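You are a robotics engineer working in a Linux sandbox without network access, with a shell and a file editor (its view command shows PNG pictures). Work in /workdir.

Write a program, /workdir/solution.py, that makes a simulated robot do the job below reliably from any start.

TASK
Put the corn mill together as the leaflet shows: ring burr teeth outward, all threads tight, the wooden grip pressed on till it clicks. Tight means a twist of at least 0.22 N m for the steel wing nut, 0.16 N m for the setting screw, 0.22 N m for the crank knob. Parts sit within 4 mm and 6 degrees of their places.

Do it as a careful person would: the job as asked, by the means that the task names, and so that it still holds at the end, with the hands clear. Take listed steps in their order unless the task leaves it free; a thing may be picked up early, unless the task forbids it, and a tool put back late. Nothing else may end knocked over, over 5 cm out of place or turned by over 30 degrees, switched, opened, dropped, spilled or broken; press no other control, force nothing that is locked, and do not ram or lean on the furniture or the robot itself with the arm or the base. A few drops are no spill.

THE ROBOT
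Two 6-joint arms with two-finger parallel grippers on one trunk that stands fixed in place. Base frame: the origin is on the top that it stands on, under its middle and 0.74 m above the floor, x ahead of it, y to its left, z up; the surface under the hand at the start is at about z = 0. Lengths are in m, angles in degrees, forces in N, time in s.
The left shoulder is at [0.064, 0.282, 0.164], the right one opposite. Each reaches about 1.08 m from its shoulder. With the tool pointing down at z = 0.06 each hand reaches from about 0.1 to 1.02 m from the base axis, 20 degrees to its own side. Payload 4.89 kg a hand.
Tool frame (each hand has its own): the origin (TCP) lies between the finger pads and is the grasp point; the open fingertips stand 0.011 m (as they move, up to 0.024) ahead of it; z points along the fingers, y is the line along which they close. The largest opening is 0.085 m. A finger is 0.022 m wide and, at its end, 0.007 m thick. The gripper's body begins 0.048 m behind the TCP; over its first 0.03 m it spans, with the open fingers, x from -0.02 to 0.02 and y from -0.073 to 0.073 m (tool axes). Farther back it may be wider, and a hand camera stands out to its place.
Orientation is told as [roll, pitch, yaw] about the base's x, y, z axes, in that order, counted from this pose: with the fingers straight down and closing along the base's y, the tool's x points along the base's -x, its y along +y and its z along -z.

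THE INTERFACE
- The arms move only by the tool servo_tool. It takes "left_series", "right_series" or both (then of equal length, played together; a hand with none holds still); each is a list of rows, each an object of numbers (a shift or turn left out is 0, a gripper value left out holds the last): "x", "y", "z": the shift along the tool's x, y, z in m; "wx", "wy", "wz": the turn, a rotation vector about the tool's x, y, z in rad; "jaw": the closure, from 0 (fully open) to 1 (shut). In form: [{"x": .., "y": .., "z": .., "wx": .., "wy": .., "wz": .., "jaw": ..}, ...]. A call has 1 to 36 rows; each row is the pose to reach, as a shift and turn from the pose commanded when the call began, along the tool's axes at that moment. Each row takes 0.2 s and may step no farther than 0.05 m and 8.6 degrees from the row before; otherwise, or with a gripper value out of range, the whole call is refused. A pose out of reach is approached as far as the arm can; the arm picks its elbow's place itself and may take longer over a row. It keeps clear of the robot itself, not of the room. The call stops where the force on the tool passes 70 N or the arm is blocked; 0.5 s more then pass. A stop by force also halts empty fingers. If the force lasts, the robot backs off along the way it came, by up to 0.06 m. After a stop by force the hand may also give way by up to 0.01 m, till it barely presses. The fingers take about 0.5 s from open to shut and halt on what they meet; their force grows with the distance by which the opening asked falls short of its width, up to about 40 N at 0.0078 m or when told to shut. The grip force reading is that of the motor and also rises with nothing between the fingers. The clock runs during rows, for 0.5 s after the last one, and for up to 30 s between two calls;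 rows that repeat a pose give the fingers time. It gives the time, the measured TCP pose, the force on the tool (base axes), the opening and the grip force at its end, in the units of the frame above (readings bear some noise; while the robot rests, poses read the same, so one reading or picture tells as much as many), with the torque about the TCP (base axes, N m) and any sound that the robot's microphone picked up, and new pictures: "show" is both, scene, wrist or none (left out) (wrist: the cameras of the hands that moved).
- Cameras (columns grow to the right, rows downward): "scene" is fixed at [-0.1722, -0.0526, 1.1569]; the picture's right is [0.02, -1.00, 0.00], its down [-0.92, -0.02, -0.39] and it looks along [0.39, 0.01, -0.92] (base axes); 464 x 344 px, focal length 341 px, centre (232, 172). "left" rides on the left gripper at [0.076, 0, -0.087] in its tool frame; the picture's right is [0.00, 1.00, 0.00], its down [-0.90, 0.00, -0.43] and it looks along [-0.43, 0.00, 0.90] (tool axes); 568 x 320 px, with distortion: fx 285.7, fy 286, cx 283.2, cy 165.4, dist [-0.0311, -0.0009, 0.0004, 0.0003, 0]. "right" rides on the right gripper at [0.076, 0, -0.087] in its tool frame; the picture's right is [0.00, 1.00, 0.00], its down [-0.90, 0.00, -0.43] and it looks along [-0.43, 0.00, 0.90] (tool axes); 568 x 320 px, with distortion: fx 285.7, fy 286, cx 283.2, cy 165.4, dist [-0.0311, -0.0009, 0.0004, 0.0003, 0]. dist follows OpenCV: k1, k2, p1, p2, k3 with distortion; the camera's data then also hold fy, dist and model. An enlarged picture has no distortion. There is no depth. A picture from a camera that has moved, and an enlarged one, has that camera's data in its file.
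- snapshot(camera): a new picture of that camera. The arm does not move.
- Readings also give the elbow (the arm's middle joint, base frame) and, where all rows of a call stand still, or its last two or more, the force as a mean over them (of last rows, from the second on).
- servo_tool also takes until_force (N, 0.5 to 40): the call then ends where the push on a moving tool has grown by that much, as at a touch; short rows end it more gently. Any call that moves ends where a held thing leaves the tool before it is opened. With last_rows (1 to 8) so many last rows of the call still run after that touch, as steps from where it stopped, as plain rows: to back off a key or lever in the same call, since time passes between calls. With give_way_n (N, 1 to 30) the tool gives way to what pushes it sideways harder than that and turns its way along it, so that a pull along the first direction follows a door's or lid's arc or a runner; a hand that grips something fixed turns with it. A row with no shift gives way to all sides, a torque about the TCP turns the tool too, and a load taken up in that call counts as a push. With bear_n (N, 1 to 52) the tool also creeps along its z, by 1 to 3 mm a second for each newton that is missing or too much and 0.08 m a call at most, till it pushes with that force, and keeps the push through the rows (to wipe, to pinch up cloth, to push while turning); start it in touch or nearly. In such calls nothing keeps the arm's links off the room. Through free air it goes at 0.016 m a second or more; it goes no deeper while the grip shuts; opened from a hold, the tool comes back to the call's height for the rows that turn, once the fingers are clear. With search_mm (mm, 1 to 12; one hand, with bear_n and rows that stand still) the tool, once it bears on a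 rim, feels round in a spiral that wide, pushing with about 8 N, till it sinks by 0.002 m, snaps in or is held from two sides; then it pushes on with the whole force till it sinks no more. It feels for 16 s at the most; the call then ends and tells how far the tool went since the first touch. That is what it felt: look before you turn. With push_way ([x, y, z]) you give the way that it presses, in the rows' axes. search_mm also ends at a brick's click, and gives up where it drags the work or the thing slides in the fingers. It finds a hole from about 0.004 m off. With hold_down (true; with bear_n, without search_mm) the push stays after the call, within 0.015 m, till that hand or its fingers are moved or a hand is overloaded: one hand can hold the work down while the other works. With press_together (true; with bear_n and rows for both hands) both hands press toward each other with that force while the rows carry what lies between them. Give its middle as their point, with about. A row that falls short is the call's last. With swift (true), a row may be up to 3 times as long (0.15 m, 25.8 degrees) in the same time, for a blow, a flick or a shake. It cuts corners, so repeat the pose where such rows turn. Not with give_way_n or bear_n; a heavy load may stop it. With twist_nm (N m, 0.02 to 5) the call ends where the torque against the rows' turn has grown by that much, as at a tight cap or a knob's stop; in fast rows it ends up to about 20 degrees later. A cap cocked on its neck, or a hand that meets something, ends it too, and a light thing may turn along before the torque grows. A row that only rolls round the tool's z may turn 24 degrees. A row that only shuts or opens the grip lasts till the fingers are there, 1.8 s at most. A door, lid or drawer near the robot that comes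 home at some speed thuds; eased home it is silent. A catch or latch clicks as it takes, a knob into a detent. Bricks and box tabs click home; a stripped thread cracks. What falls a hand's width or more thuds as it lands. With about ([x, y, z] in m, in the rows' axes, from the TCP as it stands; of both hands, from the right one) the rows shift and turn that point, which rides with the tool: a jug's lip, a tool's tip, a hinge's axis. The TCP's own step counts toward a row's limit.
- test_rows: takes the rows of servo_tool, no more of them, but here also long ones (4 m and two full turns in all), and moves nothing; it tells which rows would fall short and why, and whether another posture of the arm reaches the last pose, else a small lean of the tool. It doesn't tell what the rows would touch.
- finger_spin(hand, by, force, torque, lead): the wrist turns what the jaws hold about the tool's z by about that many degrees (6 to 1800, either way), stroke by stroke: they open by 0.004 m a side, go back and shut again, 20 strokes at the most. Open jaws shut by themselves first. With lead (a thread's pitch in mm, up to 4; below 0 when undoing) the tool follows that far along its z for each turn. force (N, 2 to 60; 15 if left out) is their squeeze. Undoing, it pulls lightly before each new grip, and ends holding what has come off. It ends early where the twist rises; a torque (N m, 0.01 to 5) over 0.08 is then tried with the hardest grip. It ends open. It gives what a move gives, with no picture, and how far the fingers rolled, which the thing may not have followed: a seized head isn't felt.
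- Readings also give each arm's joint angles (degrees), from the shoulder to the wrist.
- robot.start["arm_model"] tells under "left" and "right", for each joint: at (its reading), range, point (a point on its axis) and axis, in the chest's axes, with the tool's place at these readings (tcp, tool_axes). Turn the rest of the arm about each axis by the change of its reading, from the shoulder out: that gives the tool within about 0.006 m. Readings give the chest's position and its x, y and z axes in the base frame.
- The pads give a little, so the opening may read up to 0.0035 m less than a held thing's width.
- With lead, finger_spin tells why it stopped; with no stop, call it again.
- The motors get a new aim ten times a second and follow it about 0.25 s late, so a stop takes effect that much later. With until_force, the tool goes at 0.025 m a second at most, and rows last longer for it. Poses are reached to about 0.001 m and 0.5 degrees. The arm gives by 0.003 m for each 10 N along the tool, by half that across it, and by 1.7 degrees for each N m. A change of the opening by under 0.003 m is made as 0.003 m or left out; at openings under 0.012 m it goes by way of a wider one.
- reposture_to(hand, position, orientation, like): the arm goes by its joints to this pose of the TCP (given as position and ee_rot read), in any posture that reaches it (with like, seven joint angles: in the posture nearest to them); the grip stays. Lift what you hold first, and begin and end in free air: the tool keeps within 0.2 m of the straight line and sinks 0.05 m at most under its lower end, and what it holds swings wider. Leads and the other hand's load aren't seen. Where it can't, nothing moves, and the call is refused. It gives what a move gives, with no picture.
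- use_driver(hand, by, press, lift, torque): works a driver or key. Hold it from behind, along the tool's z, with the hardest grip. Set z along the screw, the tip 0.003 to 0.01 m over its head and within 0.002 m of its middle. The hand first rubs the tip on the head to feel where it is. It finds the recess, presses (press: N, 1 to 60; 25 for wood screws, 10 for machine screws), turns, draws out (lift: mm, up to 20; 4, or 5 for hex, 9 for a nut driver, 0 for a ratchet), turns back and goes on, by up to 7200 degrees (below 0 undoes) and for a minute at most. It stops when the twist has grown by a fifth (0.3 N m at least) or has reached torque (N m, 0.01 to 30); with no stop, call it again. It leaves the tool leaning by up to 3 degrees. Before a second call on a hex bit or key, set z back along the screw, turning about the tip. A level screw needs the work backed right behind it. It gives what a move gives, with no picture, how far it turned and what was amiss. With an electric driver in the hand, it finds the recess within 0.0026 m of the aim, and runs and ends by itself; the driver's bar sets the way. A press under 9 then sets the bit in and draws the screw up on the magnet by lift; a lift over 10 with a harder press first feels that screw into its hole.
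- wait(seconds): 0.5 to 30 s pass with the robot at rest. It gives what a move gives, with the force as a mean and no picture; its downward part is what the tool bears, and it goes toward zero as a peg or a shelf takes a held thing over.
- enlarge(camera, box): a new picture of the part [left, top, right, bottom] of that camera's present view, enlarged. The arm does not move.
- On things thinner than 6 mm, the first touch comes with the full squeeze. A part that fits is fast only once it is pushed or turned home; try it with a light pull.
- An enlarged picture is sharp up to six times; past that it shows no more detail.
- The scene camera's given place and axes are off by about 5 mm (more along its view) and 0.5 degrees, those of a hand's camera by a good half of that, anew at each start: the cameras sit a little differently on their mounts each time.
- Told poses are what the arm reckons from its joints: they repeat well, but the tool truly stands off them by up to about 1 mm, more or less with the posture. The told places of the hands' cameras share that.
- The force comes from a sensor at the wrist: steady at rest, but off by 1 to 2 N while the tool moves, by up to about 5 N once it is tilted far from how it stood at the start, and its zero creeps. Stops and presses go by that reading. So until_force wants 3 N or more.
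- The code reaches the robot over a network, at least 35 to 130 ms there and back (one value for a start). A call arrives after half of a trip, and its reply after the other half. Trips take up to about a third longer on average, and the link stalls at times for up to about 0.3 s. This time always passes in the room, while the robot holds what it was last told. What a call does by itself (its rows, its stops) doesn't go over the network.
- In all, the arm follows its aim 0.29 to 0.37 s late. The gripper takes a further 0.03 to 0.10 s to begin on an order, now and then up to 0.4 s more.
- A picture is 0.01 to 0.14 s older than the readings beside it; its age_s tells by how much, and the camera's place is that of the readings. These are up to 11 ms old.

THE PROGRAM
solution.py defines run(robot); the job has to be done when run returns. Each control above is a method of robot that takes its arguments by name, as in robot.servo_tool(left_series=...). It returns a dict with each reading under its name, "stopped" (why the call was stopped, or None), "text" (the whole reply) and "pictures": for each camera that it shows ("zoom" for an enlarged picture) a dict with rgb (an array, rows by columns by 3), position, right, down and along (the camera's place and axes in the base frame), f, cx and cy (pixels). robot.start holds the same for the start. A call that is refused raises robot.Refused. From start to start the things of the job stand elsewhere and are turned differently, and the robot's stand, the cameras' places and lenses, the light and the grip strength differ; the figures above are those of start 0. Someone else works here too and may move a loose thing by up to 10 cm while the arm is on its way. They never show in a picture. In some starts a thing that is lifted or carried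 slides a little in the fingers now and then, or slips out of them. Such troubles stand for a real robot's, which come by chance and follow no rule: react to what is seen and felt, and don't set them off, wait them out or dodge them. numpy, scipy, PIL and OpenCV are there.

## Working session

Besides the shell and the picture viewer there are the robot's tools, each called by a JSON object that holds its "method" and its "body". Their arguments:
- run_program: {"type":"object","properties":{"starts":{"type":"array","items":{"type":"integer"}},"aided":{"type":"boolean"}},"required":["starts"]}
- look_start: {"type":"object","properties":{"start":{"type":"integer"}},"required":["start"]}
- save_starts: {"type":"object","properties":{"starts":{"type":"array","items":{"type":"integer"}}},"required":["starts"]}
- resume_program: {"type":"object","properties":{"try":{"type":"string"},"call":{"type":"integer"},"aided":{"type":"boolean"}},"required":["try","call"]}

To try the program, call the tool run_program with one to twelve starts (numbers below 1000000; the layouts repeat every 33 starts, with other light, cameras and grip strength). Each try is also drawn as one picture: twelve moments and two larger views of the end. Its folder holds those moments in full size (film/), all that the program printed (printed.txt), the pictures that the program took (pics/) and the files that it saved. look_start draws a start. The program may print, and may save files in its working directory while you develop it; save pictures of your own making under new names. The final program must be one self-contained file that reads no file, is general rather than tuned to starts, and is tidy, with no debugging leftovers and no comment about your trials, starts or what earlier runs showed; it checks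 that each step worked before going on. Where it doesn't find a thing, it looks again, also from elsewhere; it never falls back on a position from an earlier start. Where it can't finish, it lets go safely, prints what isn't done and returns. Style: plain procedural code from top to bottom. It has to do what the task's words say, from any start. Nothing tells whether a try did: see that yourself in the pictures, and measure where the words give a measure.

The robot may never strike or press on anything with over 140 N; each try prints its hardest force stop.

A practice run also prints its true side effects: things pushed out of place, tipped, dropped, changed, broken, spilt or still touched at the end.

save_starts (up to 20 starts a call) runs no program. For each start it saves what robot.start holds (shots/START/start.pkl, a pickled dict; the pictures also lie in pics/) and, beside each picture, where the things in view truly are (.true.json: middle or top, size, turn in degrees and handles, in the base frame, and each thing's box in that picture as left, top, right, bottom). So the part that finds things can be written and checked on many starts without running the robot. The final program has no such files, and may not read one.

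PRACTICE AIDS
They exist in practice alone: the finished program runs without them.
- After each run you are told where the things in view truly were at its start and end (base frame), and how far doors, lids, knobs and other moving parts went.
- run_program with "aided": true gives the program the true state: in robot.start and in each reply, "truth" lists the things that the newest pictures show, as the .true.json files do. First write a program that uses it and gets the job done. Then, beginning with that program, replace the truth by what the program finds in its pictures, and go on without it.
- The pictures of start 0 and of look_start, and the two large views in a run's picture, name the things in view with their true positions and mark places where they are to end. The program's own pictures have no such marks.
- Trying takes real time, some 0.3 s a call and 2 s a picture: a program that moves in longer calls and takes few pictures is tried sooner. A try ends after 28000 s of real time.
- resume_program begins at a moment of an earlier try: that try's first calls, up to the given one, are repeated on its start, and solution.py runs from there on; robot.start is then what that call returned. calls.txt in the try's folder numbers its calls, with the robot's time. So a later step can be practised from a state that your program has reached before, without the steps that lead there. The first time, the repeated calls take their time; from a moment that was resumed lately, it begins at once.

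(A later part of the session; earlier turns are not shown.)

```bash
cd /workdir && cat dev/s0_head.py dev/s1_shapes.py
```

```text
"""Puts the corn mill together: the right arm works at the burr end, the left at the crank end.

Poses are 4 x 4 matrices in the base frame (metres); shapes are given in millimetres.
Things are found by fitting the edges of their shapes to the hand cameras' pictures.
"""
import warnings

import cv2
import numpy as np
from scipy.spatial.transform import Rotation

MM = 0.001
X, Y, Z = np.eye(3)
HANDS = ("left", "right")


class Trouble(Exception):
    """A step did not work."""


# ---------------------------------------------------------------- poses

def shift(x=0.0, y=0.0, z=0.0):
    pose = np.eye(4)
    pose[:3, 3] = x, y, z
    return pose


def turn(axis, degrees):
    pose = np.eye(4)
    pose[:3, :3] = Rotation.from_rotvec(np.radians(degrees) * np.asarray(axis)).as_matrix()
    return pose


def frame(origin, z_axis, x_hint):
    z_axis = unit(z_axis)
    y_axis = unit(np.cross(z_axis, x_hint))
    pose = shift(*origin)
    pose[:3, :3] = np.column_stack([np.cross(y_axis, z_axis), y_axis, z_axis])
    return pose


def from_steps(six):
    pose = shift(*six[:3])
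    pose[:3, :3] = Rotation.from_rotvec(six[3:]).as_matrix()
    return pose


def to_steps(pose):
    return np.r_[pose[:3, 3], Rotation.from_matrix(pose[:3, :3]).as_rotvec()]


def inverse(pose):
    return np.linalg.inv(pose)


def apply(pose, points):
    return np.asarray(points) @ pose[:3, :3].T + pose[:3, 3]


def length(vectors):
    return np.linalg.norm(vectors, axis=-1)


def unit(vectors):
    vectors = np.asarray(vectors, float)
    return vectors / np.maximum(length(vectors), 1e-12)[..., None]


def gap(a, b):
    """Distance (m) and angle (degrees) between two poses."""
    steps = to_steps(inverse(a) @ b)
    return length(steps[:3]), np.degrees(length(steps[3:]))


def wrap(degrees, period=360):
    return (degrees + period / 2) % period - period / 2


def heading(vector):
    return np.degrees(np.arctan2(vector[1], vector[0]))


# ---------------------------------------------------------------- shapes

def tube(z0, z1, r0, r1=None, bore=0.0, bore1=None, pose=np.eye(4), rims=(1, 1)):
    """A piece of a cone or cylinder about z; rims says at which ends an edge shows."""
    r1 = r0 if r1 is None else r1
    bore1 = bore if bore1 is None else bore1
    reach = max(r0, r1) * MM
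    return {"z": np.array([z0, z1]) * MM, "r": np.array([r0, r1]) * MM,
            "bore": np.array([bore, bore1]) * MM, "pose": pose, "rims": rims,
            "corners": reach * np.array([[1, 1], [-1, 1], [-1, -1], [1, -1]])}


def prism(corners, z0, z1, pose=np.eye(4), hollow=False):
    """A convex outline (anticlockwise) drawn along z; a hollow one has edges but hides nothing."""
    return {"z": np.array([z0, z1]) * MM, "corners": np.array(corners) * MM, "pose": pose,
            "hollow": hollow}


def box(x0, x1, y0, y1, z0, z1, pose=np.eye(4), hollow=False):
    return prism([(x1, y1), (x0, y1), (x0, y0), (x1, y0)], z0, z1, pose, hollow)


def wings(scale, half_thickness):
    outline = scale * np.array([(7, 3), (12.5, 4.3), (20, 12), (19, 18), (15, 20), (11, 19.5), (5, 10)])
    return [prism(outline, -half_thickness, half_thickness, turn(Z, side) @ turn(X, 90))
            for side in (0, 180)]


# The mill's frame lies in the face of its flange, z along the axis toward the burr end, x up.
# A part's frame lies in the face that goes on first, z pointing away from the mill.
AXIS_HEIGHT = 135 * MM
STUDS = (shift(y=-62 * MM), shift(y=62 * MM))
THROAT = shift(z=-56.6 * MM) @ turn(Y, 90)
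CRANK_PIN = shift(x=-95 * MM)
SHAPES = {
    "mill": [tube(0, 9.4, 25.3, bore=22.3), tube(-7, 0, 49.8), tube(-99.7, -7, 27, rims=(1, 0)),
             tube(-122.6, -99.7, 16.7, bore=9, rims=(1, 0)),
             tube(0, 52.1, 30, bore=25.7, pose=THROAT, rims=(0, 1)),
             box(-10, 10, -72, 72, -6.7, -0.3), box(-133.2, -125.2, -53.7, 53.7, -104.3, 13),
             tube(-103, -28, 16, pose=shift(z=-45 * MM) @ turn(Y, 90), rims=(0, 0)),
             *[tube(0, 50.4, 7.9, 6.9, pose=stud) for stud in STUDS],
             *[tube(50.4, 76, 2.7, pose=stud, rims=(0, 1)) for stud in STUDS]],
    "ring": [tube(0, 9, 45.9, bore=26.8)],
    "auger": [tube(-65.6, -49, 3.8, rims=(1, 0)), box(-5.2, 5.2, -5.2, 5.2, -47, -35.7),
              tube(-35.7, 0, 8, rims=(1, 0)), tube(0, 5, 18, 20), tube(5, 96.6, 13, rims=(0, 0)),
              tube(96.6, 100, 20), box(-6.8, 6.8, -6.8, 6.8, 100, 121)],
    "hub": [tube(0, 7.2, 45.9), tube(7.2, 27.1, 14.9)],
    "yoke": [box(-14, 14, -73.8, 73.8, 0, 7.5), tube(7.5, 18.8, 11, bore=5.5),
             *[tube(7.49, 7.5, 3.65, pose=stud, rims=(0, 1)) for stud in STUDS]],
    "nut": [tube(0, 8.7, 7.2, 6.85, bore=3.25), *wings(0.86, 1.6)],
    "screw": [tube(-28, 0, 3.4, rims=(1, 0)), tube(0, 3, 8.45, rims=(1, 0)),
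              tube(3, 12.1, 8.45, 5.8, rims=(0, 1)), *wings(1.0, 1.8)],
    "crank": [tube(0, 13.7, 16), box(-5.5, 5.5, -5.5, 5.5, 13.7, 13.7, hollow=True),
              box(-95, 0, -7.5, 7.5, 2, 10), tube(0, 13.5, 14, pose=CRANK_PIN),
              tube(13.5, 58, 4.9, pose=CRANK_PIN)],
    "knob": [tube(0, 6, 9, rims=(1, 0)), tube(6, 19.8, 11, bore=4.2),
             *[tube(6, 18.8, 6.9, pose=turn(Z, lobe) @ shift(x=12.5 * MM)) for lobe in (0, 120, 240)]],
    "grip": [tube(0, 25, 12.5, 14.5, bore=5.5, rims=(1, 0)), tube(25, 48, 14.5, rims=(0, 0)),
             tube(48, 66, 14.5, 13.6, rims=(0, 0)), tube(66, 71.1, 13.6, 8.5, rims=(0, 1))],
    "hopper": [tube(0, 15, 22.4, bore=20, rims=(1, 0)), tube(15, 18, 24, bore=20, rims=(0, 1)),
               tube(18, 77.7, 26, 60, bore=24, bore1=56.2, rims=(0, 0)), tube(77.7, 90, 60, bore=56.2)],
    "block": [box(-30, 30, -30, 30, 0, 36), tube(35.99, 36, 4.9, rims=(0, 1))],
    "leaflet": [prism([(-96, 0), (96, 0), (42, 265)], -210, 210, turn(X, 90))],
}


def shape_of(name):
    return SHAPES[kind_of(name)]


def kind_of(name):
    return name.split()[0]


def fingertip(opening):
    """How far (m) the fingertips stand ahead of the TCP at this opening (m)."""
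    return (np.sqrt(57.15 ** 2 - (opening / MM / 2 - 4.9) ** 2) - 43) * 0.95 * MM + 11 * MM


def finger_shape(opening):
    inner, tip = opening / MM / 2, fingertip(opening) / MM
    pad = [(inner, tip), (inner, tip - 40), (inner + 24, tip - 40), (inner + 7, tip)]
    across = turn(Z, 90) @ turn(X, 90)
    return [solid for side in (0, 180) for solid in (
        prism(pad, -11, 11, turn(Z, side) @ across),
        box(-20, 20, inner, inner + 31, -78, tip - 38, turn(Z, side)))]


def distance_to(points, shape, pose):
    """Roughly how far points lie outside a shape (below 0: inside)."""
    nearest = np.full(points.shape[:-1], np.inf)
    for solid in shape:
        local, z = apply(inverse(pose @ solid["pose"]), points), solid["z"]
        if "r" in solid:
            radius = length(local[..., :2])
            aside = radius - np.interp(local[..., 2], z, solid["r"])
            if solid["bore"].any():
                aside = np.maximum(aside, np.interp(local[..., 2], z, solid["bore"]) - radius)
        else:
            normals = unit(np.roll(solid["corners"], -1, axis=0) - solid["corners"])[:, ::-1] * [1, -1]
            aside = (local[..., :2] @ normals.T - (normals * solid["corners"]).sum(1)).max(-1)
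        beyond = np.maximum(z[0] - local[..., 2], local[..., 2] - z[1])
        nearest = np.minimum(nearest, np.hypot(aside.clip(0), beyond.clip(0))
                             + np.maximum(aside, beyond).clip(max=0))
    return nearest
```

```bash
cd /workdir && cat dev/s3_arm.py
```

```text
# ---------------------------------------------------------------- the arms and the room they need

# robot, its newest readings, the cameras' mount errors, the poses of the things (things),
# what each hand holds with its pose in the tool's frame (held) and the parts on the mill (fitted)
state = {}

UPPER_ARM, FOREARM, WRIST_SIDE, WRIST_LINK, HAND_LENGTH = 0.425, 0.3922, 0.134, 0.0997, 0.242
JOINTS_LOW = np.array([-120, -80, 0, 15, -60, -150, -170])
JOINTS_HIGH = np.array([140, 90, 0, 155, 230, 150, 170])
WIDE_OPEN = 85 * MM
MAST = np.array([(0, 0, 0.05, 0.055), (0.045, 0, 0.085, 0.035), (-0.08, 0, 0.085, 0.04),
                 *[(-0.3 * up, -0.06 * up, 0.1 + up, 0.035) for up in np.arange(0.04, 0.7, 0.05)]])


def side_of(hand):
    return 1 if hand == "right" else -1


def other(hand):
    return "left" if hand == "right" else "right"


def arm_base(hand):
    return np.array([0.06, -0.42 * side_of(hand), 0.164])


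def reading(hand, name):
    return np.array(state["readings"][f"{hand}_{name}"], float)


def joints(hand):
    return reading(hand, "joint angles")


def opening_of(hand):
    return float(reading(hand, "grip_width"))


def tool_pose(hand):
    pose = shift(*reading(hand, "position"))
    pose[:3, :3] = Rotation.from_euler("xyz", reading(hand, "ee_rot"), degrees=True).as_matrix()
    return pose @ turn(Y, 180)


def arm_frames(hand, angles):
    """For rows of joint angles: the tool's poses, and balls (x, y, z, radius) that cover the arm."""
    pan, lift, _, elbow, pitch, bend, roll = np.radians(np.atleast_2d(angles)).T[..., None]
    side = side_of(hand)
    ahead, aside = np.cos(pan) * X + side * np.sin(pan) * Y, side * np.cos(pan) * Y - np.sin(pan) * X
    slopes = (lift, lift + elbow, lift + elbow - pitch + np.pi / 2, lift + elbow - pitch + np.pi)
    upper, fore, link, down = [ahead * np.sin(slope) + Z * np.cos(slope) for slope in slopes]
    base = arm_base(hand) + 0 * ahead
    middle = base + UPPER_ARM * upper
    wrist = middle + FOREARM * fore
    centre = wrist + WRIST_SIDE * aside + WRIST_LINK * link
    along = np.cos(bend) * aside + np.sin(bend) * down
    across = -np.cos(roll) * link - side * np.sin(roll) * np.cross(along, link)
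    tool = np.tile(np.eye(4), (len(pan), 1, 1))
    tool[:, :3] = np.stack([across, np.cross(along, across), along, centre + HAND_LENGTH * along], -1)
    balls = [(base - 0.12 * Z, 0.078), (base, 0.066), (base + 0.08 * aside, 0.062),
             (base + 0.15 * aside, 0.062),
             *[(base + 0.138 * aside + far * upper, 0.052) for far in np.arange(0.08, 0.4, 0.068)],
             *[(middle + far * aside, 0.062) for far in (0.15, 0.075, 0)],
             *[(middle + far * fore, 0.044) for far in np.arange(0.08, 0.36, 0.062)],
             *[(wrist + far * aside, 0.046) for far in (-0.015, 0.06)],
             *[(centre - far * link, 0.046) for far in (0.12, 0.065)],
             *[(centre + far * along, 0.044) for far in (-0.02, 0.03, 0.08)]]
    return tool, np.stack([np.column_stack([at, np.full(len(at), size)]) for at, size in balls], 1)


def hand_balls(opening):
    """Balls that cover the gripper and its camera, in the tool's frame."""
    inner, tip = opening / MM / 2, fingertip(opening) / MM
    balls = [(0, 0, -130, 49), (0, 0, -106, 43), (79, 0, -99, 32), (50, 0, -128, 26)]
    for y in (-1, 1):
        balls += [(0, y * 18, -70, 24), (0, y * (inner + 13), tip - 54, 23), (0, y * 44, -78, 24)]
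        balls += [(x * (11 - size), y * (inner + size), tip - back, size) for x in (-1, 0, 1)
                  for back, size in ((3.6, 3.6), (10, 4), (18, 6), (29, 10))]
    return np.array(balls) * MM


def postures(hand, pose):
    """The joint angles, within their ranges, that put the tool at pose."""
    side, along = side_of(hand), pose[:3, 2]
    centre = pose[:3, 3] - HAND_LENGTH * along - arm_base(hand)
    if length(centre[:2]) < WRIST_SIDE + 0.02:
        return []
    pan = np.arctan2(side * centre[1], centre[0]) - np.arcsin(WRIST_SIDE / length(centre[:2]))
    ahead, aside = np.cos(pan) * X + side * np.sin(pan) * Y, side * np.cos(pan) * Y - np.sin(pan) * X
    found = []
    for flip in (1, -1):
        slope = np.arctan2(flip * along @ ahead, flip * along[2]) - np.pi / 2
        link = ahead * np.sin(slope) + Z * np.cos(slope)
        wrist = centre - WRIST_LINK * link
        out, up = wrist @ ahead, wrist[2]
        cosine = (out ** 2 + up ** 2 - UPPER_ARM ** 2 - FOREARM ** 2) / (2 * UPPER_ARM * FOREARM)
        elbow = np.arccos(np.clip(cosine, -1, 1))
        lift = np.arctan2(out, up) - np.arctan2(FOREARM * np.sin(elbow), UPPER_ARM + FOREARM * cosine)
        roll = side * np.arctan2(pose[:3, 0] @ np.cross(link, along), -pose[:3, 0] @ link)
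        angles = np.degrees([pan, lift, 0, elbow, lift + elbow - slope + np.pi / 2,
                             flip * np.arccos(np.clip(along @ aside, -1, 1)), roll])
        angles[4] = wrap(angles[4] - 90) + 90
        if (angles >= JOINTS_LOW).all() and (angles <= JOINTS_HIGH).all():
            found.append(angles)
    return found


def ball_gaps(these, those):
    apart = length(these[..., :, None, :3] - those[..., None, :, :3])
    return (apart - these[..., :, None, 3] - those[..., None, :, 3]).min((-1, -2))


def outline_of(name, spacing=8 * MM):
    return edge_points(shape_of(name), X, spacing)[0]


SIZES = {kind: length(outline_of(kind)).max() for kind in SHAPES}


def room_around(balls, ignore=()):
    """For rows of balls, the least distance to the things that are not to be ignored."""
    room = np.full(balls.shape[:-1], 0.06)
    for name, pose in state["things"].items():
        near = length(balls[..., :3] - pose[:3, 3]) - balls[..., 3] < SIZES[kind_of(name)] + 0.06
        if name not in ignore and near.any():
            shape = shape_of(name) + [tube(0, 100, 20.5)] * (name == "auger")
            room[near] = np.minimum(room[near], distance_to(balls[near][:, :3], shape, pose)
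                                    - balls[near][:, 3])
    return room.min(-1)


def placed_balls(tools, balls):
    centres = np.einsum("nij,kj->nki", tools[:, :3, :3], balls[:, :3]) + tools[:, None, :3, 3]
    return np.dstack([centres, np.tile(balls[:, 3], (len(tools), 1))])


def load_balls(load):
    if load is None:
        return np.zeros((0, 4))
    points = apply(load[1], outline_of(load[0]))
    return np.column_stack([points, np.zeros(len(points))])


def clearance(hand, angles, opening, load=None, ignore=(), floor=0.0, far=None):
    """For rows of joint angles, the room left round the arm, its hand and its load.

    far is the posture in which the other arm is reckoned with, if not as it stands.
    """
    tools, arm = arm_frames(hand, angles)
    end = placed_balls(tools, np.vstack([hand_balls(opening), load_balls(load)]))
    moving = np.concatenate([arm[:, 2:], end], 1)
    wrist_on = moving[:, 16:]
    body = [ball_gaps(wrist_on, arm[:, :12]), ball_gaps(end, arm[:, 12:17]), ball_gaps(moving, MAST)]
    if other(hand) not in ignore:
        far_tool, far_arm = arm_frames(other(hand), joints(other(hand)) if far is None else far)
        far_end = placed_balls(far_tool, np.vstack([hand_balls(opening_of(other(hand))),
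                                                    load_balls(state["held"][other(hand)])[::4]]))
        body.append(ball_gaps(moving, np.vstack([far_arm[0], far_end[0]])) - 0.02)
    under_shoulder = room_around(arm[:, 2:4] + [0, 0, 0, 0.02], ignore)
    return np.min([np.min(body, 0) - 0.015, (moving[..., 2] - moving[..., 3]).min(1) - floor,
                   room_around(moving[:, 2:], ignore), 10 * under_shoulder], 0)


def between(start, goal, step=3.0):
    return np.linspace(start, goal, int(np.abs(goal - start).max() / step) + 2)


def route(hand, goal):
    """Joint angles that lead clear of everything from where the arm is to goal."""
    start, opening, load = joints(hand), opening_of(hand), state["held"][hand]
    least = clearance(hand, [start, goal], opening, load).min()
    margin = min(0.025, least - 0.2 * abs(least) - MM)

    def is_clear(a, b):
        steps = between(a, b)
        wrists = arm_frames(hand, steps)[0] @ [0, 0, -HAND_LENGTH, 1]
        pans = np.radians(steps[:, 0])
        out = ((wrists[:, :2] - arm_base(hand)[:2])
               * np.column_stack([np.cos(pans), side_of(hand) * np.sin(pans)])).sum(1)
        return (out.min() > 0.06 and clearance(hand, steps[::5], opening, load).min() > margin
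                and clearance(hand, steps, opening, load).min() > margin)

    if is_clear(start, goal):
        return [start, goal]
    dice = np.random.default_rng(0)
    trees = ([[start]], [[goal]])
    for attempt in range(500):
        spread = min(1.0, 0.15 + attempt / 80)
        via = start + (goal - start) * dice.uniform(size=7 if attempt % 2 else 1)
        via = via + spread * dice.normal([0, -15, 0, -25, 0, 0, 0], [30, 20, 0, 25, 30, 25, 25])
        via = via.clip(JOINTS_LOW, JOINTS_HIGH)
        if clearance(hand, via, opening, load)[0] < margin:
            continue
        reached = []
        for tree in trees:
            nearest = sorted(tree[1:], key=lambda path: length(path[-1] - via))[:2]
            path = next((path for path in [tree[0], *nearest] if is_clear(path[-1], via)), None)
            if path:
                tree.append(path + [via])
                reached.append(path)
        if len(reached) == 2:
            return reached[0] + [via] + reached[1][::-1]
    raise Trouble(f"the {hand} arm finds no clear way")


# ---------------------------------------------------------------- moving

def load_pose(hand):
    return tool_pose(hand) @ state["held"][hand][1]


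def forget(name, pose):
    state["last seen"][name] = pose[:3, 3]
    state["things"].pop(name, None)


def call(control, **arguments):
    """Calls one of the robot's controls, and checks that the hands still have their loads."""
    reply = getattr(state["robot"], control)(**arguments)
    state["readings"].update(reply)
    for hand, load in state["held"].items():
        if load and (opening_of(hand) < 1.5 * MM or "left the tool" in reply["text"]):
            forget(load[0], load_pose(hand))
            state["held"][hand] = None
            state["aims"][hand] = tool_pose(hand)
            raise Trouble(f"the {load[0]} has slipped out of the fingers")
    return reply


def aim(hand):
    """The pose that the tool was last told to take."""
    return state["aims"][hand]


def servo(hand, poses, openings=(), **options):
    """One call with a row for each pose; openings (m) go with the first rows."""
    rows = [dict(zip(("x", "y", "z", "wx", "wy", "wz"), to_steps(inverse(aim(hand)) @ pose).tolist()))
            for pose in poses]
    for row, opening in zip(rows, openings):
        row["jaw"] = float(np.clip(1 - opening / WIDE_OPEN, 0, 1))
    reply = call("servo_tool", **{hand + "_series": rows}, **options)
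    reply["short"] = bool(reply["stopped"]) or "out of reach" in reply["text"]
    state["aims"][hand] = tool_pose(hand) if reply["short"] or "bear_n" in options else poses[-1]
    return reply


def swing(hand, angles):
    """Moves the arm a short way by its joints, as it must where its wrist is nearly straight."""
    pose = arm_frames(hand, angles)[0][0]
    turns = Rotation.from_matrix((pose @ turn(Y, 180))[:3, :3]).as_euler("xyz", degrees=True)
    reply = call("reposture_to", hand=hand, position=pose[:3, 3].tolist(), orientation=turns.tolist(),
                 like=angles.tolist())
    reply["short"] = bool(reply["stopped"])
    state["aims"][hand] = tool_pose(hand) if reply["short"] else pose
    return reply


def hanging_posture(hand, pose):
    """The posture for a level tool in which the hand hangs under the forearm."""
    return min(postures(hand, pose), key=lambda angles: abs(angles[1] + angles[3] - angles[4] - 90))


def turned_about(pose, point, axis, degrees):
    return shift(*point) @ turn(axis, degrees) @ shift(*-point) @ pose


def levelled(pose, pivot):
    return turned_about(pose, pivot, unit(np.cross(Z, pose[:3, 2])), np.degrees(np.arcsin(pose[2, 2])))


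def with_wrist_bent(hand, pose, pivot, bend):
    """The level pose, swung round pivot till the wrist is bent by bend (degrees)."""
    return turned_about(pose, pivot, Z, side_of(hand) * (bend - hanging_posture(hand, pose)[5]))


def set_jaws(hand, opening):
    servo(hand, [aim(hand)] * 3, [opening])


def follow(hand, poses, **options):
    """Plays poses as rows, in as few calls as can be, till one falls short."""
    batch = []
    for index, pose in enumerate(poses):
        batch.append(pose)
        if index == len(poses) - 1 or len(batch) == 35 or gap(aim(hand), pose)[1] > 150:
            reply = servo(hand, batch + [pose], **options)
            batch = []
            if reply["short"]:
                break
    return reply


def blend(start, goal, share):
    return start @ from_steps(share * to_steps(inverse(start) @ goal))


def probe(hand, goal, force, speed=0.024):
    """Moves the tool along a straight line till it meets force (N); tells how far from goal it ends."""
    for _ in range(3):
        far, angle = gap(aim(hand), goal)
        shares = np.linspace(0, 1, int(max(far / (0.2 * speed), angle / 4)) + 2)[1:]
        reply = follow(hand, [blend(aim(hand), goal, share) for share in shares], until_force=force)
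        if reply["stopped"] or not reply["short"] or abs(joints(hand)[5]) > 3:
            break
        pivot = aim(hand)[:3, 3]
        bend = np.sign(hanging_posture(hand, levelled(goal, goal[:3, 3]))[5])
        swing(hand, hanging_posture(hand, with_wrist_bent(hand, levelled(aim(hand), pivot), pivot, bend)))
    return gap(aim(hand), goal)[0]


def glide(hand, goal, force=10):
    """Moves the tool along a straight line that is meant to be free."""
    if probe(hand, goal, force) > 2 * MM:
        raise Trouble(f"the {hand} hand has met something")


def settle(hand, goal, way=None):
    """Moves the tool to goal, and to and fro there to average out the arm's error."""
    way = goal[:3, 2] if way is None else way
    for count, back in enumerate((2 * MM, 0, 2 * MM, 0)):
        glide(hand, shift(*(-back * way)) @ goal)
        state["aims"][hand] = blend(aim(hand), tool_pose(hand), 1 / (count + 1.3))


def sweep(hand, angles):
    """Leads the tool along the path of these closely spaced joint angles, easing in and out."""
    pace = 0.7 if state["held"][hand] else 1.0
    tools = arm_frames(hand, angles)[0]
    turns = Rotation.from_matrix(tools[1:, :3, :3] @ tools[:-1, :3, :3].transpose(0, 2, 1))
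    effort = np.max([length(np.diff(tools[:, :3, 3], axis=0)) / (0.042 * pace),
                     np.degrees(turns.magnitude()) / 7.5, np.abs(np.diff(angles, axis=0)).max(1) / 10], 0)
    progress = np.r_[0, np.cumsum(effort)]
    weights = np.r_[0.3, 0.7, np.ones(max(0, int(progress[-1]) - 1)), 0.7, 0.3]
    marks = np.cumsum(weights) / weights.sum() * progress[-1]
    steps = np.column_stack([np.interp(marks, progress, column) for column in angles.T])
    return follow(hand, list(arm_frames(hand, steps)[0]))


def stretches(corners):
    """The route in pieces, cut where the wrist comes near its straight position or leaves it."""
    for a, b in zip(corners, corners[1:]):
        angles = between(a, b, 0.5)
        cuts = np.unique(np.r_[0, np.flatnonzero(np.diff(np.abs(angles[:, 5]) < 6)), len(angles) - 1])
        yield from (angles[first:last + 1] for first, last in zip(cuts, cuts[1:]))


def travel(hand, goal):
    """Moves the arm to the joint angles goal along a clear route."""
    for _ in range(3):
        if np.abs(joints(hand) - goal).max() < 0.6:
            return
        for angles in stretches(route(hand, goal)):
            reply = swing(hand, angles[-1]) if abs(angles[:, 5].mean()) < 6 else sweep(hand, angles)
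            if reply["stopped"]:
                raise Trouble(reply["stopped"])
            if reply["short"]:
                break
        else:
            return
    raise Trouble(f"the {hand} arm falls short of its goal")


def effort_to(hand, angles):
    """How far the joints have to turn; a wrist bent backward counts as far."""
    return length((angles - joints(hand)) * [1, 1, 0, 1, 0.6, 0.6, 0.4]) + 250 * (angles[5] < -30)


def has_room(hand, pose, margin):
    """The postures in which the arm has room with its tool at pose."""
    return [angles for angles in postures(hand, pose)
            if clearance(hand, angles, opening_of(hand), state["held"][hand])[0] > margin]


def go_to(hand, *poses, margin=4 * MM):
    """Moves the tool to that one of these poses which is nearest and has room."""
    options = [angles for pose in poses for angles in has_room(hand, pose, margin)]
    if not options:
        raise Trouble(f"the {hand} arm has no room where it has to go")
    travel(hand, min(options, key=lambda angles: effort_to(hand, angles)))


def rest_of(hand):
    """The posture that has the arm raised and swung as far outward as its shoulder has room."""
    rests = np.array([[pan, -20, 0, 85, 65, 90, 0] for pan in np.arange(25, -46, -5.0)])
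    free = clearance(hand, rests, WIDE_OPEN, ignore=HANDS) > 0.012
    return rests[max(0, np.argmin(np.r_[free, False]) - 1)]


def park(hand):
    travel(hand, rest_of(hand))


# ---------------------------------------------------------------- looking

CAMERA = frame([0.076, 0, -0.087], [-0.431, 0, 0.902], Y)
SIGHT = unit([-0.29, 0, 0.957])


def picture(hand, target, radius):
    """An enlarged picture of what lies within radius of the point target."""
    local = apply(inverse(tool_pose(hand) @ CAMERA), target)
    lens = state["lenses"][hand]
    size = np.array(lens["rgb"].shape[1::-1])
    half = size * np.clip(lens["f"] * radius / local[2] / size[1], 1 / 12, 1 / 2)
    middle = np.clip(lens["f"] * local[:2] / local[2] + [lens["cx"], lens["cy"]], half, size - half)
    corners = [int(round(value)) for value in np.r_[middle - half, middle + half]]
    shot = call("enlarge", camera=hand, box=corners)["pictures"]["zoom"]
    return {"rgb": shot["rgb"], "told": frame(shot["position"], shot["along"], shot["right"]),
            "f": shot["f"], "centre": np.array([shot["cx"], shot["cy"]]) - 0.5,
            "mount": state["mounts"][hand], "maps": {},
            "robot": np.vstack([MAST, *[arm_frames(each, joints(each))[1][0] for each in HANDS]]),
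            "fingers": [(finger_shape(opening_of(each)), tool_pose(each)) for each in HANDS]}


def sighting_pose(eye, target, up):
    """The tool's pose that has its camera at eye, looking at target, on the side up of the hand."""
    return frame(eye, np.subtract(target, eye), up) @ inverse(frame(CAMERA[:3, 3], SIGHT, X))


def look_from(hand, eye, target, up, radius):
    go_to(hand, sighting_pose(eye, target, up), margin=0.015)
    return picture(hand, target, radius)


def begin(robot):
    warnings.filterwarnings("ignore")
    state.update(robot=robot, readings=dict(robot.start), lenses=robot.start["pictures"], things={}, fitted=[],
                 held=dict.fromkeys(HANDS), mounts={hand: {"error": np.eye(4), "views": []} for hand in HANDS})
    state["last seen"], state["turns"] = {}, {}
    state["aims"] = {hand: tool_pose(hand) for hand in HANDS}
```

```bash
cd /workdir && cat dev/s6_hand.py
```

```text
# ---------------------------------------------------------------- taking things and putting them down

def grasp(width, tips, z_axis, x_axis, spare=20):
    """A hold across width (mm), with the middle of the fingertips at tips (mm) in the part's frame."""
    pose = frame(np.multiply(tips, MM), z_axis, x_axis) @ shift(z=-fingertip(width * MM))
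    return {"pose": pose, "width": width * MM, "opening": (width + spare) * MM}


def turned(holds, angles):
    """The holds, turned about the part's z."""
    return [{**hold, "pose": turn(Z, angle) @ hold["pose"]} for hold in holds for angle in angles]


def either_way(holds):
    """The holds with the camera on either side."""
    return [{**hold, "pose": hold["pose"] @ turn(Z, angle)} for hold in holds for angle in (0, 180)]


def tilted(holds, angles):
    """The holds, tilted along the pads so that the fingertips' lower corners stay as high as before."""
    found = []
    for hold in holds:
        for angle in angles:
            corner = shift(x=-np.sign(angle) * 11 * MM, z=fingertip(hold["width"]))
            inward = shift(x=np.clip(angle / 45, -1, 1) * 11 * MM)
            found.append({**hold, "pose": hold["pose"] @ inward @ corner @ turn(Y, angle) @ inverse(corner)})
    return found


def wing_holds(width, height):
    """Holds by the tips of two wings: from above, and from either face for a part that lies."""
    lying = tilted([grasp(width, (0, 5.5, height), Y, Z, 16)], (0, -20, -40))
    standing = tilted([grasp(width, (0, 0, 5), -Z, Y, 16)], (0, -20, 20, -40, 40))
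    return either_way(standing + turned(lying, (0, 180)))


ALL_ROUND = range(0, 360, 30)
# how each part is held when it is put on
HOLDS = {
    "ring": turned(either_way([grasp(21, (0, 35.2, 4.0), -Z, X, 16)]), ALL_ROUND),
    "auger": turned([grasp(40, (-15, 0, 50), -X, Z)], [8.8]),
    "hub": turned([grasp(30, (0, 0, 9.2), -Z, X)], ALL_ROUND),
    "yoke": either_way([grasp(28, (0, 0, 1.5), -Z, Y)]),
    "nut": wing_holds(34, 13),
    "screw": wing_holds(40, 15),
    "crank": [grasp(15, (-30, 0, 1.5), -Z, X)],
    "knob": turned(either_way([grasp(32.5, (3.1, 0, 5), -Z, Y, 20)]), (0, 120, 240)),
    "grip": tilted([grasp(29, (-12, 0, 42), -X, Z)], (-20, -35)) + tilted([grasp(29, (-12, 0, 42), -X, -Z)], [55]),
    "hopper": turned(either_way([grasp(3.8, (0, 58, 78.5), -Z, X)]), ALL_ROUND),
}
# how else a part may be held to be moved about
SPARE_HOLDS = {
    "ring": HOLDS["ring"][:12],
    "auger": turned([grasp(40, (-12, 0, along), -X, Z) for along in (25, 45, 65)], (-21, -6, 9, 24, 39)),
    "hub": HOLDS["hub"][:6],
    "yoke": [grasp(28, (0, aside, 1.5), -Z, Y, 16) for aside in (0, -28, 28, -52, 52)],
    "nut": [grasp(34, (0, 0, 5), -Z, Y, 16)] + turned([grasp(14, (0, 0, 1.5), -Z, X, 16)], (0, -25, 25)),
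    "screw": [grasp(40, (0, 5.5, 15), Y, Z, 16), grasp(7.5, (0, 7, -14), Y, Z, 14)],
    "crank": [grasp(16, (along, 0, 1.5), -Z, X) for along in (-30, -50, -68)]
             + turned([grasp(32, (0, 0, 1.5), -Z, X, 14)], (0, -30, 30)),
    "knob": HOLDS["knob"][:3],
    "grip": turned([grasp(29, (-7, 0, along), -X, Z, 14) for along in (25, 50)], (0, -15, 15)),
    "hopper": HOLDS["hopper"][:12],
}


def hand_for(name):
    return "left" if name in ("crank", "knob", "grip", "hopper") else "right"


def ways_to_take(name, hand, holds):
    """The holds that the hand has room for, best first: how awkward each is, it, and the posture before it."""
    found, far = [], rest_of(other(hand))
    for hold in holds:
        pose = state["things"][name] @ hold["pose"]
        if pose[2, 2] > -0.45 or room_around(placed_balls(pose[None], hand_balls(hold["opening"])), [name]) < 2 * MM:
            continue
        for angles in postures(hand, pose):
            above = [each for each in postures(hand, pose @ shift(z=-0.06)) if np.abs(each - angles).max() < 30]
            if above:
                room = clearance(hand, between(angles, above[0], 5), hold["opening"], None, [name], -0.02, far).min()
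                if room > 2 * MM:
                    found.append((effort_to(hand, angles) + 300 * length(pose[:2, 2]) - 20000 * min(room, 0.015)
                                  + 3000 * length(pose[:2, 3] - middle_of(name, state["things"][name])[0][:2]),
                                  hold, above[0]))
    return sorted(found, key=lambda way: way[0])


def middle_of(name, pose):
    points = apply(pose, outline_of(name))
    middle = (points.min(0) + points.max(0)) / 2
    return middle, length(points - middle).max()


def picture_of(hand, name, pose, spare=0.015):
    middle, radius = middle_of(name, pose)
    return picture(hand, middle, radius + spare)


def look_for(name):
    """Looks over the table till it finds a thing, first where it was last."""
    last = state["last seen"].get(name, np.array([0.3, 0, 0])) * [1, 1, 0]
    hands = HANDS if last[1] > 0 else HANDS[::-1]
    views = []
    for hand in hands:
        park(other(hand))
        set_jaws(hand, WIDE_OPEN)
        over = np.clip(last - 0.04 * X, (0.2, -0.3, 0.42), (0.45, 0.3, 0.42))
        views += views_from(hand, [(over, -X)], last, 0.16)
        for index in range(3):
            if views and note(name, views, 0.3):
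                return
            views.append(look_out(hand, index))
    if not note(name, views):
        raise Trouble(f"the {name} is nowhere to be seen")


def look_closely(name, hand):
    """Fits a thing on the table to a picture from close by; tells whether it is there."""
    pose, kind = state["things"][name], kind_of(name)
    view = picture_of(hand, name, pose)
    starts = [pose] + [pose @ shift(z=71.1 * MM) @ turn(X, 180)] * (kind == "grip")
    play = play_on_table(pose, 5, 8 if PERIOD[kind] or kind == "grip" else 0, 0.2, 0.3)
    pose, share = best_fit([view], shape_of(name), starts, play, others_than(name), 4.0)
    log('close', name, mm(inverse(state["things"][name]) @ pose), round(share, 2), joints(hand))
    state["things"][name] = pose
    if share < 0.35:
        forget(name, pose)
    return name in state["things"]


def take(name, hand, holds):
    """Picks a thing up from the table by the best of these holds."""
    for _ in range(6):
        if state["held"][hand]:
            return
        if name not in state["things"]:
            look_for(name)
        park(other(hand))
        before = state["things"][name]
        ways = ways_to_take(name, hand, holds)
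        if not ways:
            move_aside(name)
            continue
        _, hold, posture = ways[0]
        set_jaws(hand, WIDE_OPEN)
        travel(hand, posture)
        if not look_closely(name, hand) or gap(before, state["things"][name])[0] > 8 * MM:
            continue
        goal = state["things"][name] @ hold["pose"]
        set_jaws(hand, hold["opening"])
        settle(hand, goal @ shift(z=-0.035))
        if probe(hand, goal, 6, 0.02) < 2 * MM:
            set_jaws(hand, 0)
        else:
            holds = [each for each in holds if each is not hold]
        log('closed', opening_of(hand), mm(inverse(goal) @ tool_pose(hand)), reading(hand, 'force'))
        if abs(opening_of(hand) - hold["width"]) < 3 * MM:
            state["held"][hand] = (name, inverse(hold["pose"]))
            forget(name, goal)
        else:
            set_jaws(hand, hold["opening"])
        glide(hand, goal @ shift(z=-0.05), 20)
    raise Trouble(f"the {name} can't be picked up")


def tool_for(hand, pose):
    """The tool's pose that has its load at pose; a nearly level tool is kept quite level."""
    tool = pose @ inverse(state["held"][hand][1])
    return levelled(tool, pose[:3, 3]) if abs(tool[2, 2]) < 0.15 else tool


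def let_go(hand, opening):
    name, in_hand = state["held"][hand]
    state["things"][name] = tool_pose(hand) @ in_hand
    state["held"][hand] = None
    set_jaws(hand, opening)


def set_down(hand, pose, opening):
    """Lowers the load onto the table at pose and lets go."""
    goal = tool_for(hand, pose)
    go_to(hand, shift(z=0.035) @ goal)
    probe(hand, shift(z=-3 * MM) @ goal, 6, 0.015)
    let_go(hand, opening)
    glide(hand, shift(z=0.05) @ goal)


# the room that the work takes at the two ends of the mill, in its frame
WORK_SPACE = {"right": [box(-140, 50, -90, 90, 0, 95), box(-85, 50, -120, 120, 0, 450)],
              "left": [box(-140, 50, -65, 65, -310, -100), box(-85, 50, -120, 120, -520, -100)]}


def free_places(name):
    """Places on the table for a thing, the best first."""
    mill, side = state["things"]["mill"], -side_of(hand_for(name))
    places = np.array([(x, side * y, 0) for x in np.arange(0.16, 0.61, 0.02) for y in np.arange(-0.1, 0.5, 0.02)])
    middle, radius = middle_of(name, RESTING.get(kind_of(name), np.eye(4)))
    balls = np.stack([np.column_stack([places + height * Z, np.full(len(places), radius)])
                      for height in (0.01, 0.12)], 1)
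    room = np.min([room_around(balls, [name]), length(places[:, :2]) - radius - 0.14,
                   0.55 - radius - np.abs(places[:, 1] - mill[1, 3]),
                   *[length(places[:, :2] - arm_base(hand)[:2]) - radius - 0.2 for hand in HANDS],
                   *[distance_to(places + 0.1 * Z, boxes[:1 + (middle[2] > 0.025)], mill) - radius + 0.03
                     for boxes in WORK_SPACE.values()]], 0)
    return places[np.argsort(0.05 * length(places - (0.35, side * 0.2, 0)) - room)][:25]


def put_aside(hand, resting):
    """Puts the load down in the open, resting as in the pose resting, turned as is handy."""
    name = state["held"][hand][0]
    opening = opening_of(hand) + 14 * MM
    resting = shift(*-middle_of(name, resting)[0][:2]) @ resting
    if abs(resting[2, 2]) < 0.5:
        resting = turn(Z, (90 if name == "grip" else -90) - heading(resting[:3, 2])) @ resting
    for place in free_places(name):
        for yaw in (0, 45, -45, 90, -90, 135, -135, 180):
            pose = shift(*place) @ turn(Z, yaw) @ resting
            if any(angles[5] > 20 for angles in has_room(hand, shift(z=0.03) @ tool_for(hand, pose), 0.02)):
                return set_down(hand, pose, opening)
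    raise Trouble(f"there is no room for the {name}")


def move_aside(name):
    """Moves a thing into the open, by whichever hand and hold can get at it."""
    pose = state["things"][name]
    holds = either_way(tilted(SPARE_HOLDS[kind_of(name)], (0, -20, 20, -35, 35, -50, 50)))
    for hand in HANDS if pose[1, 3] > 0 else HANDS[::-1]:
        if ways_to_take(name, hand, holds):
            log('aside', name, hand)
            take(name, hand, holds)
            return put_aside(hand, pose)
    raise Trouble(f"neither hand can get at the {name}")


def clear_way(name):
    """Moves aside the other loose parts that lie where this one and its hand have to go."""
    for each in list(state["things"]):
        if kind_of(each) in HOLDS and each not in (name, *state["fitted"]):
            points = apply(state["things"][each], outline_of(each))
            if distance_to(points, WORK_SPACE[hand_for(name)], state["things"]["mill"]).min() < 0:
                move_aside(each)
```

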